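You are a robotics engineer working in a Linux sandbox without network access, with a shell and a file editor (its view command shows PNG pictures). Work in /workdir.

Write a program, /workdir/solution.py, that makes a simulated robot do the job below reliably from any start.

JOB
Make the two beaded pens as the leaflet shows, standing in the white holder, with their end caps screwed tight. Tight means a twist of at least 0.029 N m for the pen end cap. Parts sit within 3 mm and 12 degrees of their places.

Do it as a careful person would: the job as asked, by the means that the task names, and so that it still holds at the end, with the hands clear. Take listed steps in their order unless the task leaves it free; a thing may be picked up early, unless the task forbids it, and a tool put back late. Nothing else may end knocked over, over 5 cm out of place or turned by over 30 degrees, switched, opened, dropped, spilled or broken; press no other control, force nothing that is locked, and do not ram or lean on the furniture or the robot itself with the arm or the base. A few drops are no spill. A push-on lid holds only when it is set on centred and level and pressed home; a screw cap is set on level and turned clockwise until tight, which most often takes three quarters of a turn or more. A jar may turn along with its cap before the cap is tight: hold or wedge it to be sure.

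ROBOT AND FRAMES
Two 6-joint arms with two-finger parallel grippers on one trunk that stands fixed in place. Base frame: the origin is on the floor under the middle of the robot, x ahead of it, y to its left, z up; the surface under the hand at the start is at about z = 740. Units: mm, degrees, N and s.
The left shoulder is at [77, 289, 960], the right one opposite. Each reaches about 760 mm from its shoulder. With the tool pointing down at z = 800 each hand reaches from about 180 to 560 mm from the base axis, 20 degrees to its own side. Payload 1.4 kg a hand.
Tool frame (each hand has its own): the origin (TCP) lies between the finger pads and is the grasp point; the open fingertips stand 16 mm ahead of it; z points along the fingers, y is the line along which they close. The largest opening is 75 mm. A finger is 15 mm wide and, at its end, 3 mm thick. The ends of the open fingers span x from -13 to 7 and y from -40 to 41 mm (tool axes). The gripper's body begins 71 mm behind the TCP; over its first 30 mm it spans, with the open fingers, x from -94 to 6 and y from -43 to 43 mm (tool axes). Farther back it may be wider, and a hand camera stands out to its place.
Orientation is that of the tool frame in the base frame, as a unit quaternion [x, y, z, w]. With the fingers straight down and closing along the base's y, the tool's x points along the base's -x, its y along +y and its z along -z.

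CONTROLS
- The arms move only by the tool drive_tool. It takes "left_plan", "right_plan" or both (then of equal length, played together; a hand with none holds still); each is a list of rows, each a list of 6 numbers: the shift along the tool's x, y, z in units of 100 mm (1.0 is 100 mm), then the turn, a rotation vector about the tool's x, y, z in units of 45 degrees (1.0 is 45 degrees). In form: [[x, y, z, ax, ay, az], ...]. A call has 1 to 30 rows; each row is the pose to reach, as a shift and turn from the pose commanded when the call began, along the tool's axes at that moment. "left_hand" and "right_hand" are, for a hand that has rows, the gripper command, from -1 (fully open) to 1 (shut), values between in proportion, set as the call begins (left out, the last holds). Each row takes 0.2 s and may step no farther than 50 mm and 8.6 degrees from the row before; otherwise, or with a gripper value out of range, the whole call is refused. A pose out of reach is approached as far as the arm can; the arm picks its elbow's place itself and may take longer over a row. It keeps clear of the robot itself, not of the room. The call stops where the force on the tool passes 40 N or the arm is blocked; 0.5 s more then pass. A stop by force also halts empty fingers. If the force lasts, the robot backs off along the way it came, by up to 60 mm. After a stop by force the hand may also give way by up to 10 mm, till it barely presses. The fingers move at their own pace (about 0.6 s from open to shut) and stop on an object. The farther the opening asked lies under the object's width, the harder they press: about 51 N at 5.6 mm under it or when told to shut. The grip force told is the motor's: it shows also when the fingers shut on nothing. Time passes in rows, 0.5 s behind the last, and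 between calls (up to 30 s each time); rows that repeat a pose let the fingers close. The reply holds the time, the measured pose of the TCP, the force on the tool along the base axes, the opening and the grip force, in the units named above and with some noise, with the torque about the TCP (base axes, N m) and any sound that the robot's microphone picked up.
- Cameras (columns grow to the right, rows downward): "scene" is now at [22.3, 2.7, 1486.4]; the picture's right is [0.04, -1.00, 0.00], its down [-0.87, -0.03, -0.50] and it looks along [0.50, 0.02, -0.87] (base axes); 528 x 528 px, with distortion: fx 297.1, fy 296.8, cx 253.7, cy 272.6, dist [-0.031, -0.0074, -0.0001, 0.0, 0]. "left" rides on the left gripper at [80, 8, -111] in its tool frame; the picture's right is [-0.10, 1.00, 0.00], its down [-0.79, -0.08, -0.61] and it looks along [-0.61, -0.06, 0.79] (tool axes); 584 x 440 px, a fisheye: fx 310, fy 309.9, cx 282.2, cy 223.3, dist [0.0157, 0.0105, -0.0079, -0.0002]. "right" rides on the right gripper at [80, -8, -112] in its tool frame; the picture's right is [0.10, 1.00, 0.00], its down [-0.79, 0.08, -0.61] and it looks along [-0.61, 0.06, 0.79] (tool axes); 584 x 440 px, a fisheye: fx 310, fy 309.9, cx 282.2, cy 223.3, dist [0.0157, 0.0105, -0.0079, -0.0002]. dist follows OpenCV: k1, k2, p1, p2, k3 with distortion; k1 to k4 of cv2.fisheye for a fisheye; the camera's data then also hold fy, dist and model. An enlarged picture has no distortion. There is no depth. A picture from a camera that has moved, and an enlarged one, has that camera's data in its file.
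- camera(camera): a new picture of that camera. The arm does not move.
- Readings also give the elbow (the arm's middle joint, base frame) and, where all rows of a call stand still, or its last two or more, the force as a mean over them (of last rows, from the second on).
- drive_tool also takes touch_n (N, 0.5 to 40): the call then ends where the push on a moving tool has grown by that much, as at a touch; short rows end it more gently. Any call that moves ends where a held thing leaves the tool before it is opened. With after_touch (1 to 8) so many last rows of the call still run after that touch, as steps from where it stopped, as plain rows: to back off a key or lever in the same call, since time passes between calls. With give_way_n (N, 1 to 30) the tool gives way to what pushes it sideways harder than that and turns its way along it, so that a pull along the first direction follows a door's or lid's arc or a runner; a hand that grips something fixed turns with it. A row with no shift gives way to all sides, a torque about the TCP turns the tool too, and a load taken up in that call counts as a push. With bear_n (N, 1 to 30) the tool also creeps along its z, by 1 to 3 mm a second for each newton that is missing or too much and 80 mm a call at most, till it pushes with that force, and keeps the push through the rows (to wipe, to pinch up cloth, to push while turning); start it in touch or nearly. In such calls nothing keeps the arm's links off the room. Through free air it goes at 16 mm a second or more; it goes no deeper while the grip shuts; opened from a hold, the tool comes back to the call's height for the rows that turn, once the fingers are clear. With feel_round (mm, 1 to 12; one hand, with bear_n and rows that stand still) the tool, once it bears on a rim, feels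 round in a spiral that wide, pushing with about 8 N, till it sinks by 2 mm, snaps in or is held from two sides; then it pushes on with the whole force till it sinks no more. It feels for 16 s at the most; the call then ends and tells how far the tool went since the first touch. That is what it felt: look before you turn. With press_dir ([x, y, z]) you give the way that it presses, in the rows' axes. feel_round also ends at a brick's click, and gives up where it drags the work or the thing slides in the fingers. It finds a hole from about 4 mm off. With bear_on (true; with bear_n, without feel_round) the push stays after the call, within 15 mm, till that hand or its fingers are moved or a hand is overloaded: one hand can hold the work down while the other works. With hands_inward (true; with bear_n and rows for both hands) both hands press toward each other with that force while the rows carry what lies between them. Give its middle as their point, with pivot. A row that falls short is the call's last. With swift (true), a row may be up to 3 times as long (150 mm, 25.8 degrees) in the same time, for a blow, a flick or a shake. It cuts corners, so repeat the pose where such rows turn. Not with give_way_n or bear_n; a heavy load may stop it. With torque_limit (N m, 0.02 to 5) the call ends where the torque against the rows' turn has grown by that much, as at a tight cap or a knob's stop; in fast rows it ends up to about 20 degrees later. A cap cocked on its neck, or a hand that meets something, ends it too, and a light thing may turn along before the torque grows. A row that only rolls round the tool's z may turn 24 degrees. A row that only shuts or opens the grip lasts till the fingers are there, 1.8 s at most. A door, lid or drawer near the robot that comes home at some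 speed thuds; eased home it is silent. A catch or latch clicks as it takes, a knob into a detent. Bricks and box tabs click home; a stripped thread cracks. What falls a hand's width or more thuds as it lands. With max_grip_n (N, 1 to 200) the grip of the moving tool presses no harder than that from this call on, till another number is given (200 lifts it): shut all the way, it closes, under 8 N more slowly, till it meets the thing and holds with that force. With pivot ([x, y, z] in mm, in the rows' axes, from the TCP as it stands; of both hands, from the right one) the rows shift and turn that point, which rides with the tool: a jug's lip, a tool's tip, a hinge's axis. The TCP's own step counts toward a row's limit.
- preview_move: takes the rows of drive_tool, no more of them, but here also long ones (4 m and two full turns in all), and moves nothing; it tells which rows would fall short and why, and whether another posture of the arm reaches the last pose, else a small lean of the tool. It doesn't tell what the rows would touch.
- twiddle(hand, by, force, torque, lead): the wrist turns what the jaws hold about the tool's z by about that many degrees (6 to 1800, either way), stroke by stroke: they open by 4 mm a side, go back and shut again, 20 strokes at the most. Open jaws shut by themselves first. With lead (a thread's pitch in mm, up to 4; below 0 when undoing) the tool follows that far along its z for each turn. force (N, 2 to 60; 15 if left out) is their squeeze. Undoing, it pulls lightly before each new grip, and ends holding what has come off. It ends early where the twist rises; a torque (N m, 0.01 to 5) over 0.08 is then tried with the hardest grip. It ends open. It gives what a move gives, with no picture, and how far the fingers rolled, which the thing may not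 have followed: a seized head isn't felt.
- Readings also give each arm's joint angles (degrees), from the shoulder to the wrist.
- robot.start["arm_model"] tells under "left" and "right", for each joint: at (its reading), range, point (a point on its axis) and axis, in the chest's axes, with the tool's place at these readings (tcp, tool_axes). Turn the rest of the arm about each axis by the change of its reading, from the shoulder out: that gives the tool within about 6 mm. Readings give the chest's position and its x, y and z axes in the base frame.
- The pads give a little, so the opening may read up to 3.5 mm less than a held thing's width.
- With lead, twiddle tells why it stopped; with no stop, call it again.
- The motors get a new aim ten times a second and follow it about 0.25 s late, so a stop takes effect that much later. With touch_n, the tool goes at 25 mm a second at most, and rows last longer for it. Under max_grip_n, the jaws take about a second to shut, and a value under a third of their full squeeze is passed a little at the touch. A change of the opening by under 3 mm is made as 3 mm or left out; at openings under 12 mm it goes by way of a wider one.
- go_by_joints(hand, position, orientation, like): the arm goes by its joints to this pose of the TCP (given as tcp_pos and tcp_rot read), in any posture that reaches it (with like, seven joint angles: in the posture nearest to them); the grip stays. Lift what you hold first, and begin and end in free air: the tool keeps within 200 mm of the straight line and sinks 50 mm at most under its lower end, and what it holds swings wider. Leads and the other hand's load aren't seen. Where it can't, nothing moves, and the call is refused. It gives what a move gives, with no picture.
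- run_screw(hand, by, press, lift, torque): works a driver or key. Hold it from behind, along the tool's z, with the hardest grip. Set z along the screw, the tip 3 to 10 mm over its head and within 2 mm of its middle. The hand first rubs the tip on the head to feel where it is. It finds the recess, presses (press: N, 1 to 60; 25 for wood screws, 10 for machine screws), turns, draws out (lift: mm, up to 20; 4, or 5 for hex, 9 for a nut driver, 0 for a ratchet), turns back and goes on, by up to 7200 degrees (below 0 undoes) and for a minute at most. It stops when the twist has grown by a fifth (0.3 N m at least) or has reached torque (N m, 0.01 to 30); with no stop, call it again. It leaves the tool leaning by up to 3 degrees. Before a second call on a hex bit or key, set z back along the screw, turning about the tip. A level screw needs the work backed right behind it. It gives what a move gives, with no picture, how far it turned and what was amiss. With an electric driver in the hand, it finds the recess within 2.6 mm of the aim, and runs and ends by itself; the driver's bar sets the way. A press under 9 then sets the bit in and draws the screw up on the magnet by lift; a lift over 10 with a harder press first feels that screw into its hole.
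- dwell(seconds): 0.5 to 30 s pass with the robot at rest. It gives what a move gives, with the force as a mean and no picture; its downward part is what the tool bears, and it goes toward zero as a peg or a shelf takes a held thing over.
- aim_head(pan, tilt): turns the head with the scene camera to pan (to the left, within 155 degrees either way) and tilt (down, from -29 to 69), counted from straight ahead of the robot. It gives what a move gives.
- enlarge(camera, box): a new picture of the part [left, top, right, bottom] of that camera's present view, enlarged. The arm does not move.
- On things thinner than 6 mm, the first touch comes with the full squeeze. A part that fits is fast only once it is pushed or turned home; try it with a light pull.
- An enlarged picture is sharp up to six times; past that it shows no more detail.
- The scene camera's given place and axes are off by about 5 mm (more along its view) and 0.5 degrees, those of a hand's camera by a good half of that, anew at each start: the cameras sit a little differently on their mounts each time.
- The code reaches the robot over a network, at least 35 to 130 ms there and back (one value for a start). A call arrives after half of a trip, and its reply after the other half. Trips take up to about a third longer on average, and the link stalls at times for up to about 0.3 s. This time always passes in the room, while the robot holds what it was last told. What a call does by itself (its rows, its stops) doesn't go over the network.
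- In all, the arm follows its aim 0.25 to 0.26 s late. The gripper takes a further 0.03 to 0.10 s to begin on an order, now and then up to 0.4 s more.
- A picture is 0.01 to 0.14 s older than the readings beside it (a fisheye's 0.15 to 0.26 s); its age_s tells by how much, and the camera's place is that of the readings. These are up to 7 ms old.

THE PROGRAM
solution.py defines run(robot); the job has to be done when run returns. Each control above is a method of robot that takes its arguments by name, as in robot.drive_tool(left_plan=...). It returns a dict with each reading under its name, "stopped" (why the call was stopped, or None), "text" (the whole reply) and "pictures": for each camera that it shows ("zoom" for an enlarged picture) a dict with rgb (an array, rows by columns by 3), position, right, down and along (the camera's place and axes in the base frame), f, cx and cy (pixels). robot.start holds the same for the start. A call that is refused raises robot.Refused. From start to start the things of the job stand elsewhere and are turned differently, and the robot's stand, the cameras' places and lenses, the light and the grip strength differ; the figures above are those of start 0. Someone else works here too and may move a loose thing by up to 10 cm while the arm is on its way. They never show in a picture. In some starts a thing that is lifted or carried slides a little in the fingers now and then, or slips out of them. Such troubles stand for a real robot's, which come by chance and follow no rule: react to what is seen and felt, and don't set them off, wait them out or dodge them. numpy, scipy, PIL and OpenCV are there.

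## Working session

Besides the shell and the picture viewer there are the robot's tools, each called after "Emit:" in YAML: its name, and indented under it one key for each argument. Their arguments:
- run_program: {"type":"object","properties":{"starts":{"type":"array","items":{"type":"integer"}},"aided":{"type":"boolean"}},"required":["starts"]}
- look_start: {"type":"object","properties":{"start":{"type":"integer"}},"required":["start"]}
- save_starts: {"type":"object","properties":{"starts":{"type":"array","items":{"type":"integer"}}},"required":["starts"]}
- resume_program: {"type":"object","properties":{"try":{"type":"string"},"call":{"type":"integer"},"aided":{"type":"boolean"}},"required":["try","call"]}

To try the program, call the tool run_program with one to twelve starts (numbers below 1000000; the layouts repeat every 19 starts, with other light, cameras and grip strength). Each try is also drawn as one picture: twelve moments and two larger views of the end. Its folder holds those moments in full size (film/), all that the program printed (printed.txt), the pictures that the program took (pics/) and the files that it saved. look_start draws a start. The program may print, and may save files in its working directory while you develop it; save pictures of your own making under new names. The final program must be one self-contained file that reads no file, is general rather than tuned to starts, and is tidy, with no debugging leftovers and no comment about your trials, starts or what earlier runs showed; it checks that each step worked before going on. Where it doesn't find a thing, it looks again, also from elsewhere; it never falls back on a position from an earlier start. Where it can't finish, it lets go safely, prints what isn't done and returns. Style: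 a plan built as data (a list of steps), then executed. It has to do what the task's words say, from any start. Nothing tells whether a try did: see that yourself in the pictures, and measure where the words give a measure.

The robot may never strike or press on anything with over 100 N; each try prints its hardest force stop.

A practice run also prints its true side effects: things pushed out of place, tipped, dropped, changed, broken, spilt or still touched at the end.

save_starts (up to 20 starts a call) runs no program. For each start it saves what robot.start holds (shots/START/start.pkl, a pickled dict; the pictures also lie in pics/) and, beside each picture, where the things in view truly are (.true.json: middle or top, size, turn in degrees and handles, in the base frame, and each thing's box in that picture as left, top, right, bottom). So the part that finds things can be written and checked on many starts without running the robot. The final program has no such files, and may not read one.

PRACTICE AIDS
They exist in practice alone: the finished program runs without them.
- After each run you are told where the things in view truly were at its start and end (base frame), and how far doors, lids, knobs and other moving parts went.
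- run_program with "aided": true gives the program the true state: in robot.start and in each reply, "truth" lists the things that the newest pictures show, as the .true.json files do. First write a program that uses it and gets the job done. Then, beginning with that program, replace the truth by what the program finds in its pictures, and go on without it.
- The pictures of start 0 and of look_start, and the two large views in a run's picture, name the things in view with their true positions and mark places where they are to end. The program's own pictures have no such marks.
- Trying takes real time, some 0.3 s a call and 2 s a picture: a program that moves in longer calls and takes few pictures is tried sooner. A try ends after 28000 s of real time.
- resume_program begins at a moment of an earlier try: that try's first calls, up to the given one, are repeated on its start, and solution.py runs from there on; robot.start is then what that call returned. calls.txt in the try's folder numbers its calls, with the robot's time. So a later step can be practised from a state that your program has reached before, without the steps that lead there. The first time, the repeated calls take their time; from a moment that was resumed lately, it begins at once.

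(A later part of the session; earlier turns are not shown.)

```bash
cd /workdir; cat src/p8_skills.py src/p9_plan.py
```

```text
# ---------------------------------------------------------------- skills

class Finder(Rig):
    """Looking for things."""

    def __init__(self, robot):
        super().__init__(robot)
        for name in FURNITURE:
            self.world.furnish(name, frame())

    def along(self, name, *heights):
        return [self.world.point(name, height * UP) for height in heights]

    def park(self, hand):
        if np.linalg.norm(self.world.point(hand) - parked(hand)[:3, 3]) > 30:
            self.travel(hand, parked(hand))

    def look(self, camera, names, points=None, margin=10.0, least=0.42):
        """Take a picture and fit these things in it. Tells for each whether it was found."""
        view = self.picture(camera, points, margin)
        return [self.world.fit(view, name, least, whole=name in FURNITURE) for name in names]

    def see(self, camera, names, points=None, margin=10.0):
        """Look, where the last of the things has to be found; if it isn't, look again more widely."""
        if not self.look(camera, names, points, margin)[-1]:
            self.world.doubt(names[-1])
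            if not self.look(camera, names, points, margin + 10)[-1]:
                raise Trouble("the %s is not where it was" % names[-1])

    def find(self, name, view, known):
        """Search a view of the table for a piece of furniture and check it in a closer one."""
        world, before = self.world, self.world.pose(name)
        poses = sweep(view, world.pose("scene camera"), marks(world, name), near=before[:3, 3] if known else None)
        for pose in [before] * known + poses:
            if (known or name == "holder") and pose[:3, 0] @ before[:3, 0] < 0:
                pose = pose @ frame(rot=turn(z=180))
            world.put(name, None, pose, (12, 12, 0.02, 0.02, 0.02, 4))
            if self.look("scene", [name], [world.point(name, 20 * UP)], 120, least=0.5)[0]:
                world.loosen(name, (4, 4, 0, 0, 0, 1))
                return True
        world.put(name, None, before, ON_TABLE)
        return False

    def find_furniture(self):
        world, missing, known = self.world, FURNITURE, "backdrop" in self.world.things
        for hand in SHOULDERS:
            self.park(hand)
        for pan, tilt in ((0, 58), (25, 50), (-25, 50)):
            self.robot.aim_head(pan=pan, tilt=tilt)
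            self.picture("scene")
            view = self.picture("scene", [(*corner, TABLE) for corner in itertools.product(*WORK_AREA)], 0)
            missing = [name for name in missing if not self.find(name, view, known)]
            if not missing:
                break
        if not known:
            if missing:
                raise Trouble("the %s is not to be found" % missing[0])
            pose, solids = backdrop(world)
            world.put("backdrop", None, pose, np.zeros(6), solids)

    def survey(self, hand, *names):
        """Look at furniture from near by, which also shows how the arm's readings are off."""
        world = self.world
        self.park(OTHER[hand])
        for name in names:
            self.travel(hand, vantage(world, hand, [world.point(name, 20 * UP)], 250, 60, subject=list(world.things)))
            self.see(hand, [hand, name])

    def inspect(self, name):
        """Tells whether a pen or a part is where it is believed to be, looking from up to two sides."""
        world, parent = self.world, self.world.things[name].parent
        hand, points = nearer_hand(world.point(name)), [solid.middle for solid in world.bodies([name], None)]
        self.park(OTHER[hand])
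        for aside in (-30, 30):
            self.travel(hand, vantage(world, hand, points, 200, 25 if points[0][2] > TABLE + 60 else 45,
                                      [bearing(hand, points[0]) + aside], subject=[name, parent]))
            self.look(hand, [hand] + [other for other in world.lineage(name) if other in FURNITURE])
            if self.look(hand, [parent] * (parent in PENS_AT_REST) + [name], points, 50, least=0.58)[-1]:
                return True
        return False

    def examine(self, name, place):
        """Look at a place from several sides. Tells whether the loose thing is there, and learns how it lies."""
        world, hand = self.world, nearer_hand(place[:3, 3])
        guesses, evidence = [(0, pose) for pose in resting_poses(name, place, 30)], 0
        self.park(OTHER[hand])
        for count, (aside, slope) in enumerate(((0, 65), (-55, 40), (55, 40), (0, 35))):
            middle = guesses[0][1][:3, 3]
            self.travel(hand, vantage(world, hand, [middle], 170 if name in PARTS else 230, slope,
                                      [bearing(hand, middle) + aside]))
            self.look(hand, [hand, min(FURNITURE, key=lambda other: np.linalg.norm(world.point(other) - middle))])
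            view = self.picture(hand, [middle], 28 if name in PARTS else 110)
            guesses = refined(world, view, name, guesses)[:14]
            score, pose = guesses[0]
            if score < 0.04 + 0.13 * count:
                return False
            if name.endswith("round"):
                evidence += bore_evidence(world, view, pose[:3, 3])
                pose = frame(pose[:3, 3], aligning(UP, bore_axis(evidence)))
        world.put(name, None, pose @ frame(-bulk(name)), (2, 2, 2, *[0.5 if name.endswith("round") else 2.5] * 3))
        return True

    def retrieve(self, name):
        """Search for a pen or a part that has fallen or been moved: from the head, then from a hand."""
        world = self.world
        last = np.r_[world.point(name, bulk(name))[:2], TABLE + 15]
        hand = nearer_hand(last)
        for camera, value in (("scene", 130), (hand, 0), ("scene", 400), (hand, -50), (hand, 50)):
            self.park(OTHER[hand])
            if camera == "scene":
                self.park(hand)
                view = self.picture(camera, [last], value)
            else:
                self.travel(hand, vantage(world, hand, [last], 260, 65, [bearing(hand, last) + value]))
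                view = self.picture(hand)
            places = [(*refined(world, view, name, [(0, pose) for pose in resting_poses(name, place, 90)])[0], place)
                      for place in itertools.islice(loose_places(world, view, name), 10)]
            for score, pose, place in sorted(places, key=lambda found: -found[0])[:2]:
                if score > 0.05 and self.examine(name, frame(pose[:3, 3], place[:3, :3])):
                    return
        raise Trouble("the %s is not to be found" % name)


class Maker(Finder):
    """The steps of the job."""

    def __init__(self, robot):
        super().__init__(robot)
        self.holes = {}    # for each pen, the mouth of its hole in the holder's axes
        self.put = None    # the orientation in which the thing in hand is to be brought
        self.taken = None  # the pose in which the hand took it

    def hole(self, name):
        """The mouth of the hole for this pen, in the holder's axes: the pink pen stands to the left."""
        if not self.holes:
            holes = [np.array([x, 0, HOLDER_TOP]) for x in HOLES]
            self.holes = dict(zip(PENS_AT_REST, sorted(holes, key=lambda hole: -self.world.point("holder", hole)[1])))
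        return self.holes[name]

    def land(self, name, base):
        """Enter a pen as standing in the holder, or a part as resting on what its pen bears so far."""
        world = self.world
        if base == "holder":
            return world.put(name, base, frame((*self.hole(name)[:2], HOLE_FLOOR)), IN_HOLE)
        height = CAP_SEAT if PARTS[name].solids is CAP else BARREL_TOP + sum(PARTS[n].height for n in world.borne(base))
        spin = heading((inverse(world.pose(base)) @ world.pose(name))[:2, 0])
        world.put(name, base, frame(height * UP, turn(z=spin)), (0.4, 0.4, 0.4, 2, 2, 15))

    def close_in(self, hand, name, spot, rot, margin):
        """Bring the open fingers round a spot, given in a thing's axes, checking by eye."""
        world = self.world
        self.move(hand, backed(tool_at(world.point(name, spot), rot), 3), step=12)
        for within in np.outer(np.linspace(1, 2, 6), (1.8, 1.2, 2.0)):
            self.creep(hand, world.point(hand, GRASP), world.point(name, spot), rot, 0.7 * within, tries=3)
            self.see(hand, [name], [world.point(name, spot)], margin)
            if (np.abs((world.point(name, spot) - world.point(hand, GRASP)) @ rot) < within).all():
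                return
        raise Trouble("the fingers don't come round the " + name)

    def seize(self, hand, name, width, force):
        """Shut the fingers on something of about this width."""
        if not max(EMPTY, width - 3) < self.grip(hand, 0, force) < width + 1.5:
            self.grip(hand, width + 12)
            raise Trouble("the fingers missed the " + name)

    def upright(self, hand, name, foot):
        """The tool pose at which the held thing stands upright on a point."""
        held = inverse(self.world.pose(hand)) @ self.world.pose(name)
        rot = aligning(self.put @ held[:3, 2], UP) @ self.put
        return frame(foot - rot @ held[:3, 3], rot)

    def lean(self, name):
        return np.degrees(np.arccos(min(1, self.world.pose(name)[2, 2])))

    # ------------------------------------------------------------ pens

    def take_pen(self, name):
        world = self.world
        if world.lost(name):
            self.retrieve(name)
        hand, hold, take, self.put = pen_grasp(world, name, world.point("holder", self.hole(name)))
        self.park(OTHER[hand])
        self.grip(hand, 22)
        self.travel(hand, backed(tool_at(world.point(name, hold * UP), take), 40))
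        self.see(hand, [hand, world.things[name].parent or name])
        self.see(hand, [name], self.along(name, 20, 140), 30)
        self.close_in(hand, name, hold * UP, take, 55)
        self.seize(hand, name, 2.1, 25)
        self.taken = world.pose(hand)
        world.pinch(name, hand, hold)
        self.move(hand, shifted(world.pose(hand), 35 * UP), step=12)
        self.see(hand, [name], self.along(name, 40, 140))

    def stand_pen(self, name):
        world = self.world
        if world.things[name].parent == "holder":
            return
        if world.things[name].parent not in SHOULDERS:
            self.take_pen(name)
        hand = world.things[name].parent
        watcher, yaw = OTHER[hand], heading(self.put[:, 2])

        def span(*heights):
            return [world.point("holder", self.hole(name)) + z * UP for z in heights]

        self.travel(hand, self.upright(hand, name, span(20)[0]))
        self.travel(watcher, vantage(world, watcher, span(0, 40, 80), 260, 25, (yaw - 80, yaw + 80), subject=["holder"]))
        world.shake(name, 1.5, 2)
        self.see(watcher, ["holder"])
        self.look(hand, [name])
        for height in (10, 5, 5, 5, 5, 5, 5, 5):
            self.see(watcher, ["holder", name], span(-10, 130))
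            self.look(hand, [name], self.along(name, 40, 140))
            tip = world.point(name) - span(0)[0]
            if self.lean(name) > 2.5 or tip[2] > 13:
                self.move(hand, self.upright(hand, name, span(height)[0]), step=4)
            elif np.linalg.norm(tip[:2]) > 1.6:
                self.creep(hand, world.point(name), span(height)[0], np.eye(3), (1, 1, 3), tries=3)
            else:
                break
        if not self.creep(hand, world.point(name), span(-23)[0], np.eye(3), (2.5, 2.5, 3.5), step=9, tries=7):
            raise Trouble("the %s does not go into its hole" % name)
        self.grip(hand, 30)
        self.land(name, "holder")
        self.move(hand, backed(world.pose(hand), 45))
        self.see(watcher, ["holder", name], span(-10, 130))

    # ------------------------------------------------------------ beads and caps

    def take_part(self, name, pen_name):
        world, part = self.world, PARTS[name]
        if world.lost(name):
            self.retrieve(name)
        loose = world.things[name].parent is None
        hand, grasp, self.put = part_grasp(world, name, world.point(pen_name, ROD_TOP * UP))
        self.park(OTHER[hand])
        self.grip(hand, part.across(grasp) + 12)
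        self.travel(hand, shifted(backed(world.pose(name) @ grasp, 35), 10 * UP))
        self.see(hand, [hand, world.things[name].parent or name])
        self.close_in(hand, name, carry(grasp, GRASP), (world.pose(name) @ grasp)[:3, :3], 30)
        self.seize(hand, name, part.across(grasp), 15)
        self.look(hand, [name], self.along(name, part.hold), 20)
        self.taken = world.pose(hand)
        world.pinch(name, hand, part.hold, part.faces)
        if loose and part.faces:
            world.loosen(name, (0.7, 0.7, 0.7, 4, 4, 4))
        self.move(hand, shifted(world.pose(hand), 25 * UP), step=5)
        self.look(hand, [name], self.along(name, part.hold), 20)

    def watch(self, name, pen_name, low=-20, high=20):
        """Look at a held part and the rod with both hands' cameras. Tells where its foot is from the rod's top."""
        world, hand = self.world, self.world.things[name].parent
        span = self.along(pen_name, ROD_TOP + low, ROD_TOP + high)
        for margin in (10, 25):
            seen = np.array([self.look(camera, [pen_name, name], span, margin) for camera in (OTHER[hand], hand)])
            if seen[0, 0] and seen[:, 1].any():
                return world.point(name) - world.point(pen_name, ROD_TOP * UP)
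            world.doubt(pen_name)
            world.doubt(name)
        raise Trouble("the %s is not to be seen at the rod" % name)

    def bring(self, name, pen_name):
        """Bring a part over the rod's top, with the other hand's camera watching from the side."""
        world = self.world
        if world.things[name].parent not in SHOULDERS:
            self.take_part(name, pen_name)
        hand, yaw = world.things[name].parent, heading(self.put[:, 2])
        span = self.along(pen_name, *ROD_TOP + np.array([-40, -20, 0, 10]))
        self.travel(hand, self.upright(hand, name, span[2] + 16 * UP))
        self.travel(OTHER[hand], vantage(world, OTHER[hand], span, 225, 15, (yaw - 100, yaw + 100),
                                         (self.upright(hand, name, span[2]), world.opening[hand]),
                                         [pen_name, *world.borne(pen_name)]))
        world.loosen(pen_name, (0, 0, 0, 0.5, 0.5, 0))
        world.shake(name, 1.2, 1.5)
        self.watch(name, pen_name, -110, 30)
        return hand

    def guide(self, hand, name, pen_name, foot, within, **options):
        """Creep till a part's foot is at this place from the rod's top."""
        goal = self.world.point(pen_name, ROD_TOP * UP) + foot
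        return self.creep(hand, self.world.point(name), goal, np.eye(3), within, **options)

    def enter(self, hand, name, pen_name):
        """Lower a part round the rod's top; where it catches on it, lift it and try a little aside."""
        world = self.world
        for aside in [(0, 0)] * 2 + [0.8 * turn(z=yaw)[:2, 0] for yaw in range(0, 720, 144)]:
            for _ in range(3):
                if self.lean(name) > 4:
                    self.move(hand, self.upright(hand, name, world.point(pen_name, ROD_TOP * UP) + 8 * UP), step=3)
                self.guide(hand, name, pen_name, np.r_[aside, 4.5], (0.7, 0.7, 2.5))
                foot = self.watch(name, pen_name)
                if np.linalg.norm(foot[:2] - aside) < 1 and foot[2] < 8:
                    break
            above = self.aim[hand][:3, 3]
            self.guide(hand, name, pen_name, np.r_[aside, -5.5], (1.3, 1.3, 2), tries=3, step=9)
            foot = self.watch(name, pen_name, -30, 15)
            if foot[2] < -2.8 and np.linalg.norm(foot[:2]) < 2.5:
                return
            self.nudge(hand, above + 2 * UP - self.aim[hand][:3, 3])
            world.loosen(pen_name, (0, 0, 0, 0.5, 0.5, 0))
            world.shake(name, 1, 3)
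            self.watch(name, pen_name)
        raise Trouble("the %s does not go over the rod" % name)

    def thread(self, name, pen_name):
        """Put a bead on the rod, or the cap on its thread."""
        world = self.world
        if world.things[name].parent == pen_name:
            return
        hand = self.bring(name, pen_name)
        self.enter(hand, name, pen_name)
        depth, within = (6, 1.6) if PARTS[name].solids is CAP else (14, 3)
        self.guide(hand, name, pen_name, -depth * UP, (2, 2, within), tries=3)
        self.grip(hand, world.opening[hand] + 19)
        self.land(name, pen_name)
        self.move(hand, backed(world.pose(hand), 50))
        self.see(OTHER[hand], [pen_name, name], self.along(pen_name, 60, 160))

    def tighten(self, name, pen_name):
        """One hand holds the barrel; the other turns the cap stroke by stroke until it resists."""
        world, hold = self.world, CAP_HOLD - CAP_SEAT
        self.thread(name, pen_name)
        holder, rot, tilt, first, last = screwing_postures(world, pen_name, name)
        hand = OTHER[holder]

        def miss():
            return world.point(name, hold * UP) - world.point(hand, GRASP)

        def swing(to, lead, **options):
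            """Turn the hand about the cap, with its command shifted by lead. Tells if it got through."""
            start = to + wrap(heading(self.world.pose(hand)[:3, 2]) - to)
            poses = [shifted(world.reading_for(hand, tool_at(world.point(name, hold * UP), stance(yaw, tilt))), lead)
                     for yaw in np.linspace(start, to, int(abs(to - start) / 7) + 2)[1:]]
            return self.play(hand, through([self.aim[hand], *poses], 45, 8) + poses[-1:] * 2, **options)

        self.park(hand)
        self.grip(holder, 26)
        self.travel(holder, backed(tool_at(world.point(pen_name, BARREL_HOLD * UP), rot), 45))
        self.see(holder, [holder, "holder", pen_name])
        self.close_in(holder, pen_name, BARREL_HOLD * UP, rot, 40)
        self.seize(holder, pen_name, 12, 200)
        world.loosen(pen_name, (0, 0, 0, 1, 1, 0))
        self.grip(hand, STROKE_OPENING)
        self.travel(hand, backed(tool_at(world.point(name, (hold + 12) * UP), stance(first, tilt)), 22))
        self.see(hand, [hand, pen_name, name], self.along(pen_name, 60, 165))
        self.close_in(hand, name, hold * UP, stance(first, tilt), 25)
        forth = back = self.aim[hand][:3, 3] - world.read_pose[hand][:3, 3]
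        swing(last, forth)
        forth = forth + miss()
        turned, stops = 0, 0
        while stops < 3:
            if turned > 2600:
                raise Trouble("the %s does not come tight" % name)
            world.loosen(pen_name, (0, 0, 0, 0.5, 0.5, 0))
            swing(first, back)
            back = back + 0.7 * miss()
            self.see(hand, [name], self.along(name, -25, 12))
            self.creep(hand, world.point(hand, GRASP), world.point(name, hold * UP), stance(first, tilt), (2, 1.3, 2), tries=4)
            self.seize(hand, name, 12, 200)
            through_it = swing(last, forth - 2 * UP, torque_limit=0.08 if turned < 1700 else 0.05)
            stops = 0 if through_it else stops + 1
            turned += max(10, wrap(first - heading(world.pose(hand)[:3, 2])))
            self.grip(hand, STROKE_OPENING)
        self.move(hand, shifted(world.pose(hand), 25 * UP))
        self.grip(holder, 26)
        self.move(holder, backed(world.pose(holder), 45))
        world.loosen(pen_name, (0, 0, 0, 1, 1, 0))
        self.see(hand, [pen_name, name], self.along(pen_name, 100, 165))

    # ------------------------------------------------------------ getting clear

    def disengage(self):
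        """Ease off, let go of what stands, and draw both hands out of the work."""
        world = self.world
        for hand in SHOULDERS:
            self.play(hand, through([self.aim[hand], world.read_pose[hand]], 10, 5))
        for hand in sorted(SHOULDERS, key=lambda hand: -world.point(hand)[2]):
            if world.borne(hand):
                self.play(hand, through([self.aim[hand], shifted(self.aim[hand], 40 * UP)], 6, 5))
            elif Room(world, hand).clearance([world.pose(hand)], world.opening[hand]) < 15:
                self.grip(hand, max(world.opening[hand], 26))
                self.play(hand, through([self.aim[hand], backed(self.aim[hand], 45)], 12, 5))

    def recover(self, name=None, base="holder", *_):
        """After a trouble with a thing that is to go on a base: get clear, and see where everything is now."""
        world, movable = self.world, name in PARTS or name in PENS_AT_REST
        if movable and world.things[name].parent in SHOULDERS and world.opening[world.things[name].parent] < EMPTY:
            foot = world.point(name)
            self.land(name, base)
            if np.linalg.norm((world.point(name) - foot)[:2]) > 8:
                world.lose(name, foot)
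        self.disengage()
        self.find_furniture()
        if movable and world.things[name].parent not in SHOULDERS and not world.lost(name) and not self.inspect(name):
            world.lose(name, world.point(name))

    def withdraw(self):
        for hand in SHOULDERS:
            self.park(hand)

    def give_up(self):
        """Set down what a hand still holds where it was taken, and withdraw."""
        world = self.world
        self.disengage()
        for hand in SHOULDERS:
            for name in world.borne(hand):
                if world.opening[hand] > EMPTY:
                    self.travel(hand, shifted(self.taken, 30 * UP))
                    self.play(hand, through([self.aim[hand], world.reading_for(hand, self.taken)], 3, 5), touch_n=6)
                    self.grip(hand, world.opening[hand] + 14)
                world.lose(name, world.point(name))
                self.move(hand, backed(world.pose(hand), 45))
        self.withdraw()


# ---------------------------------------------------------------- the job

PLAN = [
    ("find_furniture",),
    ("survey", "right", "right board", "holder"),
    ("survey", "left", "left board", "holder", "rest"),
    ("stand_pen", "pink pen"),
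    ("thread", "white round", "pink pen"),
    ("thread", "beige faceted", "pink pen"),
    ("thread", "yellow flower", "pink pen"),
    ("thread", "pink round", "pink pen"),
    ("thread", "left cap", "pink pen"),
    ("tighten", "left cap", "pink pen"),
    ("stand_pen", "teal pen"),
    ("thread", "purple round", "teal pen"),
    ("thread", "blue star", "teal pen"),
    ("thread", "orange faceted", "teal pen"),
    ("thread", "green round", "teal pen"),
    ("thread", "right cap", "teal pen"),
    ("tighten", "right cap", "teal pen"),
    ("withdraw",),
]
ATTEMPTS = 6


def carry_out(maker, step, troubles):
    """Do a step of the plan, recovering from troubles. Tells whether it got done."""
    skill, *things = step
    for attempt in range(ATTEMPTS):
        try:
            if attempt:
                maker.recover(*things)
            getattr(maker, skill)(*things)
            return True
        except troubles as trouble:
            print("%s: %s" % (" / ".join(step), trouble))
    return False


def run(robot):
    maker, troubles = Maker(robot), (Trouble, robot.Refused, np.linalg.LinAlgError)
    for done, step in enumerate(PLAN):
        if not carry_out(maker, step, troubles):
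            print("Not done:", "; ".join(" / ".join(left) for left in PLAN[done:]))
            carry_out(maker, ("give_up",), troubles)
            return
    print("Both pens are made.")
```

```bash
cd /workdir; cat src/p1_geometry.py src/p2_models.py src/p3_vision.py
```

```text
import copy
import functools
import itertools
from dataclasses import dataclass

import cv2
import numpy as np
from scipy.ndimage import gaussian_filter1d
from scipy.spatial import ConvexHull
from scipy.spatial.distance import cdist
from scipy.spatial.transform import Rotation

# ---------------------------------------------------------------- geometry (mm, degrees)

UP = np.array([0.0, 0.0, 1.0])


def turn(x=0.0, y=0.0, z=0.0):
    """The rotation matrix of a rotation vector."""
    return cv2.Rodrigues(np.radians(np.array([x, y, z], float)))[0]


def frame(pos=(0, 0, 0), rot=None):
    pose = np.eye(4)
    pose[:3, 3] = pos
    if rot is not None:
        pose[:3, :3] = rot
    return pose


def inverse(pose):
    return frame(-pose[:3, 3] @ pose[:3, :3], pose[:3, :3].T)


def twist(six):
    """A pose from a shift and a rotation vector."""
    return frame(six[:3], turn(*six[3:]))


def untwist(pose):
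    return np.r_[pose[:3, 3], Rotation.from_matrix(pose[:3, :3]).as_rotvec(degrees=True)]


def swivel(point, rotation):
    """The motion that turns by a rotation vector about a point."""
    rot = turn(*rotation)
    return frame(point - rot @ point, rot)


def carry(pose, points):
    return np.asarray(points, float) @ pose[:3, :3].T + pose[:3, 3]


def unit(v):
    return v / (np.linalg.norm(v, axis=-1, keepdims=True) + 1e-12)


def heading(v):
    return np.degrees(np.arctan2(v[1], v[0]))


def wrap(angle, period=360):
    return (angle + period / 2) % period - period / 2


def aligning(a, b):
    """The smallest rotation that takes direction a to direction b."""
    axis = np.cross(unit(a), unit(b))
    return turn(*unit(axis) * np.degrees(np.arctan2(np.linalg.norm(axis), unit(a) @ unit(b))))


def stance(yaw, tilt):
    """A tool orientation: fingers down, then leaning by tilt toward the heading yaw."""
    return turn(z=yaw) @ turn(y=-tilt) @ np.diag([-1.0, 1.0, -1.0])


class Solid:
    """A convex body, with the paint by which it shows in a picture."""

    def __init__(self, points, paint=None):
        points = np.asarray(points, float)
        hull = ConvexHull(points)
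        self.points = points[hull.vertices]
        self.planes = np.unique(hull.equations.round(5), axis=0)
        self.middle = (points.min(0) + points.max(0)) / 2
        self.radius = np.linalg.norm(points - self.middle, axis=1).max()
        self.paint = paint

    def placed(self, pose):
        """The same body in other axes."""
        other = copy.copy(self)
        other.points, other.middle = carry(pose, self.points), carry(pose, self.middle)
        other.planes = self.planes @ inverse(pose)
        return other

    def distance(self, points):
        """How far the points lie outside it, at least."""
        return (points @ self.planes[:, :3].T + self.planes[:, 3]).max(1)

    def rim(self, eye, step):
        """Points on the outline as seen from the eye, and the outward directions there."""
        ahead = -self.planes[np.argmax(self.planes @ np.r_[eye, 1]), :3]
        side = unit(np.cross(ahead, [0.31, 0.57, 0.76]))
        rays = self.points - eye
        flat = rays @ np.c_[side, np.cross(ahead, side)] / (rays @ ahead)[:, None]
        ring = self.points[cv2.convexHull(np.float32(flat * 1000), returnPoints=False)[:, 0]]
        edges = np.roll(ring, -1, axis=0) - ring
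        normals = unit(np.cross(ring - eye, edges))
        normals *= np.sign(((ring - self.points.mean(0)) * normals).sum(1))[:, None]
        ends = np.cumsum(np.linalg.norm(edges, axis=1))
        along = np.arange(step / 2, ends[-1], step)
        k = np.searchsorted(ends, along)
        return ring[k] + edges[k] - unit(edges[k]) * (ends[k] - along)[:, None], normals[k]

    def covers(self, eye, points, margin=0.0, behind=False):
        """Which points it hides from the eye; with behind, also those in front of it."""
        hit = np.zeros(len(points), bool)
        rays = points - eye
        near = np.linalg.norm(np.cross(unit(rays), self.middle - eye), axis=1) < self.radius + margin
        gap = self.planes @ np.r_[eye, 1] - margin
        rate = rays[near] @ self.planes[:, :3].T
        cut = -gap / np.where(rate == 0, 1e-12, rate)
        enter = np.where(rate < 0, cut, 0).max(1)
        leave = np.where(rate >= 0, cut, 9.0 if behind else 1.0).min(1)
        hit[near] = enter < np.minimum(leave, 9.0 if behind else 1.0)
        return hit


def block(xs, ys, zs, paint=None):
    return Solid(list(itertools.product(xs, ys, zs)), paint)


def lathe(profile, paint=None, sides=24, spin=0.0, at=(0, 0)):
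    """A body of revolution about z from (radius, height) pairs."""
    angles = np.radians(spin + np.arange(sides) * 360 / sides)
    return Solid([(at[0] + r * np.cos(a), at[1] + r * np.sin(a), z)
                  for r, z in profile for a in angles], paint)


# ---------------------------------------------------------------- what the things look like

TABLE = 740.0
PINS = [(x, y) for y in (-30, 30) for x in (-55, 0, 55)]
SEAT = 22.0         # a part's foot over the table, on its pin
HOLDER_TOP = 40.0
HOLES = (40.0, -40.0)
HOLE_FLOOR = 6.0
BARREL_TOP = 80.0   # along a pen, from its tip
ROD_TOP = 152.0
CAP_SEAT = 147.0    # a cap's foot when it rests on the thread


def slab(x, y, height, paint):
    """A block of which only the top face is looked for."""
    return [block((-x, x), (-y, y), (height - 0.05, height), paint), block((-x, x), (-y, y), (0, height - 0.1))]


def round_bead(paint):
    return [lathe([(np.sqrt(7.5 ** 2 - z * z), 7 + z) for z in 7 * np.sin(np.linspace(-1.4, 1.4, 13))], paint)]


def faceted_bead(paint, sides):
    return [lathe([(4.5, 0), (8.2, 4.1), (8.2, 9.9), (4.5, 14)], paint, sides, spin=90 + 180 / sides)]


def five_armed_bead(paint, arm, spin, height):
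    """A flat, bevelled bead on a tube; arm holds the corners of one arm, pointing up from the middle."""
    corners = np.array([(x * k, y, z * k) for x, z in arm
                        for y, k in ((-4.8, 0.72), (-1.9, 1), (1.9, 1), (4.8, 0.72))])
    arms = [Solid(corners @ turn(y=spin + 72 * k).T + [0, 0, height], paint) for k in range(5)]
    return arms + [lathe([(3.45, 0), (3.45, 24)], "metal")]


STAR_ARM = [(0, -1), (3.6, 4.95), (0, 12.2), (-3.6, 4.95)]
PETAL = [(4.85 * np.cos(a), 7.15 + 4.85 * np.sin(a)) for a in np.arange(12) * np.pi / 6] + [(0, -1)]
CAP = [lathe([(5.6, 0), (6, 0.5), (6, 8), (5.2, 10.8), (3.2, 12.8), (0.5, 13.5)], "metal")]


@dataclass
class Part:
    solids: list
    height: float
    width: float        # between the pads
    hold: float         # the height at which it is held
    faces: int = 0      # flat faces round it, which the pads have to meet; one of them looks along its y
    spin: float = 0.0   # its turn on the board

    def across(self, grasp):
        """Its width between the pads of a tool at this pose in its axes."""
        return 22.5 if self.faces == 2 and abs(grasp[0, 1]) > 0.7 else self.width


PARTS = {
    "white round": Part(round_bead("metal"), 14, 15, 7),
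    "pink round": Part(round_bead("pink"), 14, 15, 7),
    "purple round": Part(round_bead("purple"), 14, 15, 7),
    "green round": Part(round_bead("green"), 14, 15, 7),
    "beige faceted": Part(faceted_bead("metal", 6), 14, 15.5, 7, 6),
    "orange faceted": Part(faceted_bead("orange", 8), 14, 15.5, 7, 8, 22.5),
    "blue star": Part(five_armed_bead("blue", STAR_ARM, 0, 11.3), 24, 8, 11, 2),
    "yellow flower": Part(five_armed_bead("yellow", PETAL, -90, 12), 24, 8, 11, 2),
    "left cap": Part(CAP, 13.5, 12, 6.5),
    "right cap": Part(CAP, 13.5, 12, 6.5),
    "spare heart": Part([block((-11, 11), (-4, 4), (0, 24))], 24, 8, 12),
    "spare cube": Part([block((-6, 6), (-6, 6), (0, 12))], 12, 12, 6),
}
BOARDS = {  # what stands on each pin
    "left board": ["green round", "left cap", "yellow flower", "spare cube", "white round", "orange faceted"],
    "right board": ["blue star", "spare heart", "beige faceted", "pink round", "right cap", "purple round"],
}
FURNITURE = [*BOARDS, "rest", "holder"]
BOARD = slab(80, 55, 15, "wood") + [lathe([(4, 15), (4, SEAT)], at=pin, sides=8) for pin in PINS]
REST = slab(75, 40, 6, "wood") + [block((x - 3, x + 3), (-36, 36), (6, 18)) for x in (-55, 0)]
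PENS_AT_REST = {name: frame((-73, y, 24), turn(y=90)) for name, y in (("pink pen", -22), ("teal pen", 22))}
HOLDER = slab(75, 35, HOLDER_TOP, "white") + [lathe([(9, HOLDER_TOP + 0.1), (9, HOLDER_TOP + 0.15)], "dark",
                                                    at=(x, 0)) for x in HOLES]


def pen(paint):
    return [lathe([(0.9, 0), (3.3, 4), (5.9, 12)], "metal"), lathe([(6, 12), (6, 76)], paint),
            lathe([(6, 76), (6, 79.4), (5.4, BARREL_TOP)], "metal"),
            lathe([(1.05, BARREL_TOP), (1.05, ROD_TOP - 7)], "metal", sides=12),
            lathe([(1.05, ROD_TOP - 7.5), (1.05, ROD_TOP - 1.1), (0.3, ROD_TOP)], "metal", sides=12)]


GRASP = np.array([1.5, 0.0, 11.0])  # where a thing sits between the pads, in the tool's axes
FINGER = [(16, -4.8, 5.8, 1.9), (15, -5.6, 6.6, 2.3), (4, -16.2, 7.2, 3.8), (-12.3, -26, 8, 5.9),
          (-40, -54, 8, 17.3), (-57, -92, 8, 25), (-71, -94, 8, 30)]  # z, x from, x to, thickness


@functools.lru_cache(maxsize=64)
def fingers(opening, paint=None):
    """Both fingers and the gripper's body, in the tool's axes."""
    solids = [block((-94, 8), (-43, 43), (-101, -71))]
    for side in (-1, 1):
        rings = np.array([[(x, side * (opening / 2 + y), z) for x in (x0, x1) for y in (0, thick)]
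                          for z, x0, x1, thick in FINGER])
        solids += [Solid(np.vstack(rings[:4]), paint), Solid(np.vstack([rings[3] + 0.5 * UP, rings[4]]), paint),
                   Solid(np.vstack([rings[4] + 0.5 * UP, *rings[5:]]))]
    return solids


# ---------------------------------------------------------------- pictures

HUES = {  # paint: hue, its spread, least saturation
    "wood": (37, 16, 0.12), "pink": (333, 22, 0.18), "teal": (175, 17, 0.35),
    "purple": (277, 24, 0.3), "blue": (216, 18, 0.33), "green": (135, 28, 0.3),
    "yellow": (46, 16, 0.62), "orange": (14, 12, 0.55), "red": (0, 13, 0.55),
}


def sample(image, px):
    """The image's values at pixel places of shape (rows, columns, 2)."""
    return cv2.remap(image, np.float32(px), None, cv2.INTER_LINEAR, borderMode=cv2.BORDER_REPLICATE)


class View:
    """A picture with its lens. Points are given in the camera's axes."""

    def __init__(self, camera, picture):
        self.camera = camera
        self.rgb = np.float32(picture["rgb"]) / 255
        self.size = np.array(self.rgb.shape[1::-1])
        axes = np.c_[picture["right"], picture["down"], picture["along"]]
        self.read_pose = frame(picture["position"], Rotation.from_matrix(axes).as_matrix())
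        self.focal = np.array([picture["f"], picture.get("fy", picture["f"])])
        self.centre = np.array([picture["cx"], picture["cy"]])
        self.lens, self.dist = picture.get("model"), picture.get("dist")
        self.hsv = cv2.cvtColor(cv2.GaussianBlur(self.rgb, (0, 0), 0.7), cv2.COLOR_RGB2HSV)
        self.maps = {}
        slopes = np.gradient(cv2.GaussianBlur(self.rgb, (0, 0), 1), axis=(0, 1))
        self.grain = np.clip(np.median(np.linalg.norm(slopes, axis=(0, 3))), 0.002, 0.007)

    def pixels(self, points):
        r = np.hypot(points[..., 0], points[..., 1]) + 1e-9
        angle, k = np.arctan2(r, points[..., 2]), self.dist
        if self.lens == "fisheye":
            q = np.minimum(angle, 1.3) ** 2
            bent = angle * (1 + q * (k[0] + q * (k[1] + q * (k[2] + q * k[3]))))
        else:
            bent = np.tan(np.minimum(angle, 1.5))
            if self.lens:
                q = np.minimum(bent, 1.6) ** 2
                bent = bent * (1 + q * (k[0] + q * k[1]))
        return self.centre + self.focal * points[..., :2] * (bent / r)[..., None]

    def shows(self, px, border=4):
        return ((px > border) & (px < self.size - 1 - border)).all(-1)

    def likeness(self, paint):
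        """How much each pixel looks like the paint, 0 to 1; all colours for a plain outline."""
        if paint not in self.maps:
            hue, sat, val = np.moveaxis(self.hsv, 2, 0)
            if paint in HUES:
                middle, spread, least = HUES[paint]
                like = (np.clip(2 - 1.5 * np.abs(wrap(hue - middle)) / spread, 0, 1)
                        * np.clip((sat - least) / 0.14 + 0.3, 0, 1) * np.clip(val / 0.08 - 0.7, 0, 1))
                if paint == "wood":
                    like = like * np.clip(1.6 * val - 0.2, 0, 2)
            elif paint == "white":
                like = np.clip(2.2 * self.rgb.min(2) - 0.4, 0, 2)
            elif paint == "dark":
                like = np.clip(1.3 - 2.6 * self.rgb.min(2), -1, 2)
            elif paint == "black":
                like = np.clip(1.5 - 4 * val, 0, 1)
            elif paint == "edge":
                slopes = np.gradient(cv2.GaussianBlur(np.sqrt(self.rgb), (0, 0), 1), axis=(0, 1))
                like = cv2.GaussianBlur(np.tanh(np.linalg.norm(slopes, axis=(0, 3)) / 0.04), (0, 0), 2.5)
            else:
                like = self.rgb
            self.maps[paint] = np.float32(like)
        return self.maps[paint]

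    def contrast(self, paint, px, normals, width):
        """How much outlines at these places look like the paint's edge, up to 1."""
        key = (paint, width)
        if key not in self.maps:
            self.maps[key] = cv2.GaussianBlur(self.likeness(paint), (0, 0), width * 0.6)
        step = sample(self.maps[key], px - width * normals) - sample(self.maps[key], px + width * normals)
        if step.ndim == 3:
            return 0.7 * np.tanh(np.abs(step).sum(2) / 0.35) * self.shows(px, 0)
        return np.tanh(1.5 * step) * self.shows(px, 0)

    def edges(self, paint, px, normals, reach):
        """For each outline point, how far out the picture's edge lies, and how clear it is."""
        offsets = np.arange(-reach - 2, reach + 2.1, 0.5)
        across = px[:, None] + offsets[None, :, None] * normals[:, None]
        sideways = (normals[:, ::-1] * [1, -1])[:, None]

        def slope(image):
            strip = np.mean([sample(image, across + s * sideways) for s in (-1.5, 0, 1.5)], axis=0)
            return 2 * gaussian_filter1d(strip, 1.8, axis=1, order=1, mode="nearest")

        steep = np.linalg.norm(slope(self.rgb), axis=2)
        merit = np.sqrt(steep)
        if self.likeness(paint).ndim == 2:
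            merit = merit * (0.3 + np.clip(-8 * slope(self.likeness(paint)), -0.25, 0.7))
        peak = (steep >= np.roll(steep, 1, 1)) & (steep >= np.roll(steep, -1, 1)) & (np.abs(offsets) <= reach)
        merit = merit * peak * np.exp(-0.5 * (offsets / reach) ** 2)
        row, k = np.arange(len(px)), np.clip(merit.argmax(1), 1, len(offsets) - 2)
        before, top, after = steep[row, k - 1], steep[row, k], steep[row, k + 1]
        shift = np.clip(0.5 * (before - after) / np.minimum(before - 2 * top + after, -1e-9), -1, 1)
        clear = np.minimum((merit[row, k] - 0.04) / 0.1, top / self.grain / 4 - 0.5)
        return offsets[k] + 0.5 * shift, np.clip(clear, 0, 1)


class Outline:
    """The part of a model's outline that a view should show."""

    def __init__(self, view, pose, solids, screens):
        """pose: the model in the camera's axes; screens: what may hide it, in the camera's axes."""
        self.view = view
        eye = inverse(pose)[:3, 3]
        points, outward, paints = [np.zeros((0, 3))], [np.zeros((0, 3))], []
        for solid in (s for s in solids if s.paint):
            mm_per_px = np.linalg.norm(solid.middle - eye) / view.focal[0]
            rim, out = solid.rim(eye, max(2 * mm_per_px, solid.radius ** 0.7 / 5))
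            keep = view.shows(view.pixels(carry(pose, rim)))
            for other in solids:
                if other is not solid:
                    keep &= ~other.covers(eye, rim, -0.1, behind=other.paint == solid.paint)
            points.append(rim[keep])
            outward.append(out[keep])
            paints += [solid.paint] * keep.sum()
        points, outward = np.vstack(points), np.vstack(outward)
        keep = np.ones(len(points), bool)
        for solid in screens:
            keep &= ~solid.covers(np.zeros(3), carry(pose, points), 0.6)
        self.points, self.outward = points[keep], outward[keep]
        paints = np.array(paints)[keep]
        self.groups = [(paint, paints == paint) for paint in np.unique(paints)]

    def trace(self, pose):
        """Its pixels, their outward normals and how they move with the model's pose."""
        def pixels(points):
            return self.view.pixels(carry(pose, points))

        px = pixels(self.points)
        along = np.cross(self.outward, self.points - inverse(pose)[:3, 3])
        normals = unit(pixels(self.points + 0.05 * unit(along)) - px)[:, ::-1] * [1, -1]
        normals *= np.sign(((pixels(self.points + 0.05 * self.outward) - px) * normals).sum(1))[:, None]
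        moves = [(pixels(carry(twist(0.02 * e), self.points)) - px) / 0.02 for e in np.eye(6)]
        return px, normals, np.stack(moves, axis=2)


def search(outline, pose, root, rng, painted):
    """The deviation from the expected pose, within root's spread, that suits the paints or the plain edges best."""
    view, best, spread = outline.view, np.zeros((1, 6)), 1.4
    for count in (2400, 1200, 900, 600, 600, 600, 600):
        px, normals, moves = outline.trace(pose @ twist(root @ best[0]))
        moves = moves @ root
        scatter = spread * np.sqrt((np.einsum("nij,ni->nj", moves, normals) ** 2).sum(1).mean())
        width = next((w for w in (12, 8, 5, 3, 2) if w < scatter / 3.5), 1.4)
        guesses = best[rng.integers(len(best), size=count)] + spread * rng.standard_normal((count, 6))
        guesses[:len(best)] = best
        score = np.zeros(count)
        for paint, members in outline.groups:
            every = np.flatnonzero(members)[::1 + len(px) // 110]
            places = px[every] + ((guesses - best[0]) @ moves[every].reshape(-1, 6).T).reshape(count, -1, 2)
            score += view.contrast(paint if painted else None, places, normals[every], width).mean(1) * members.mean()
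        best = guesses[np.argsort(0.004 * (guesses ** 2).sum(1) - score)[:24]]
        if scatter < 1.5:
            break
        spread *= 0.45
    return root @ best[0]


def register(view, pose, cov, solids, screens, rng, painted=True):
    """Fit a model to a view, from an expected pose in the camera's axes and its covariance.

    Returns the deviation, the information that the view adds, and the share of the outline found.
    """
    delta = np.zeros(6)
    for reach in (None, 4.0, 2.5, 2.0):
        outline = Outline(view, pose @ twist(delta), solids, screens)
        if len(outline.points) < 10:
            return delta, np.zeros((6, 6)), 0.0
        if reach is None:
            delta = search(outline, pose, np.linalg.cholesky(cov), rng, painted)
            continue
        px, normals, moves = outline.trace(pose @ twist(delta))
        moves = np.einsum("nij,ni->nj", moves, normals)
        gaps, clear = np.zeros((2, len(px)))
        px_per_mm = view.focal[0] / np.linalg.norm(carry(pose, outline.points), axis=1).mean()
        slack = 0.5 + 0.1 * px_per_mm
        for paint, members in outline.groups:
            gaps[members], clear[members] = view.edges(paint, px[members], normals[members], reach * max(1, slack))
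        swell = np.array([members * (0.25 + 0.07 * px_per_mm) for _, members in outline.groups]).T
        step, misfit = np.zeros(6), gaps / slack
        for _ in range(6):
            weight = np.diag(clear / (1 + misfit ** 2) / slack ** 2 * 2 / np.sqrt(len(px)))
            bias = np.linalg.solve(np.eye(swell.shape[1]) + swell.T @ weight @ swell, swell.T @ weight)
            weight = weight - weight @ swell @ bias  # each paint's outline may be a little too wide or narrow
            info = moves.T @ weight @ moves
            step = np.linalg.solve(np.eye(6) + cov @ info, cov @ (moves.T @ weight @ gaps) - delta)
            misfit = gaps - moves @ step
            misfit = (misfit - swell @ bias @ misfit) / slack
        delta = untwist(twist(delta) @ twist(step))
    return delta, info, np.mean((np.abs(misfit) < 1.5) * np.minimum(1, 2 * clear))
```

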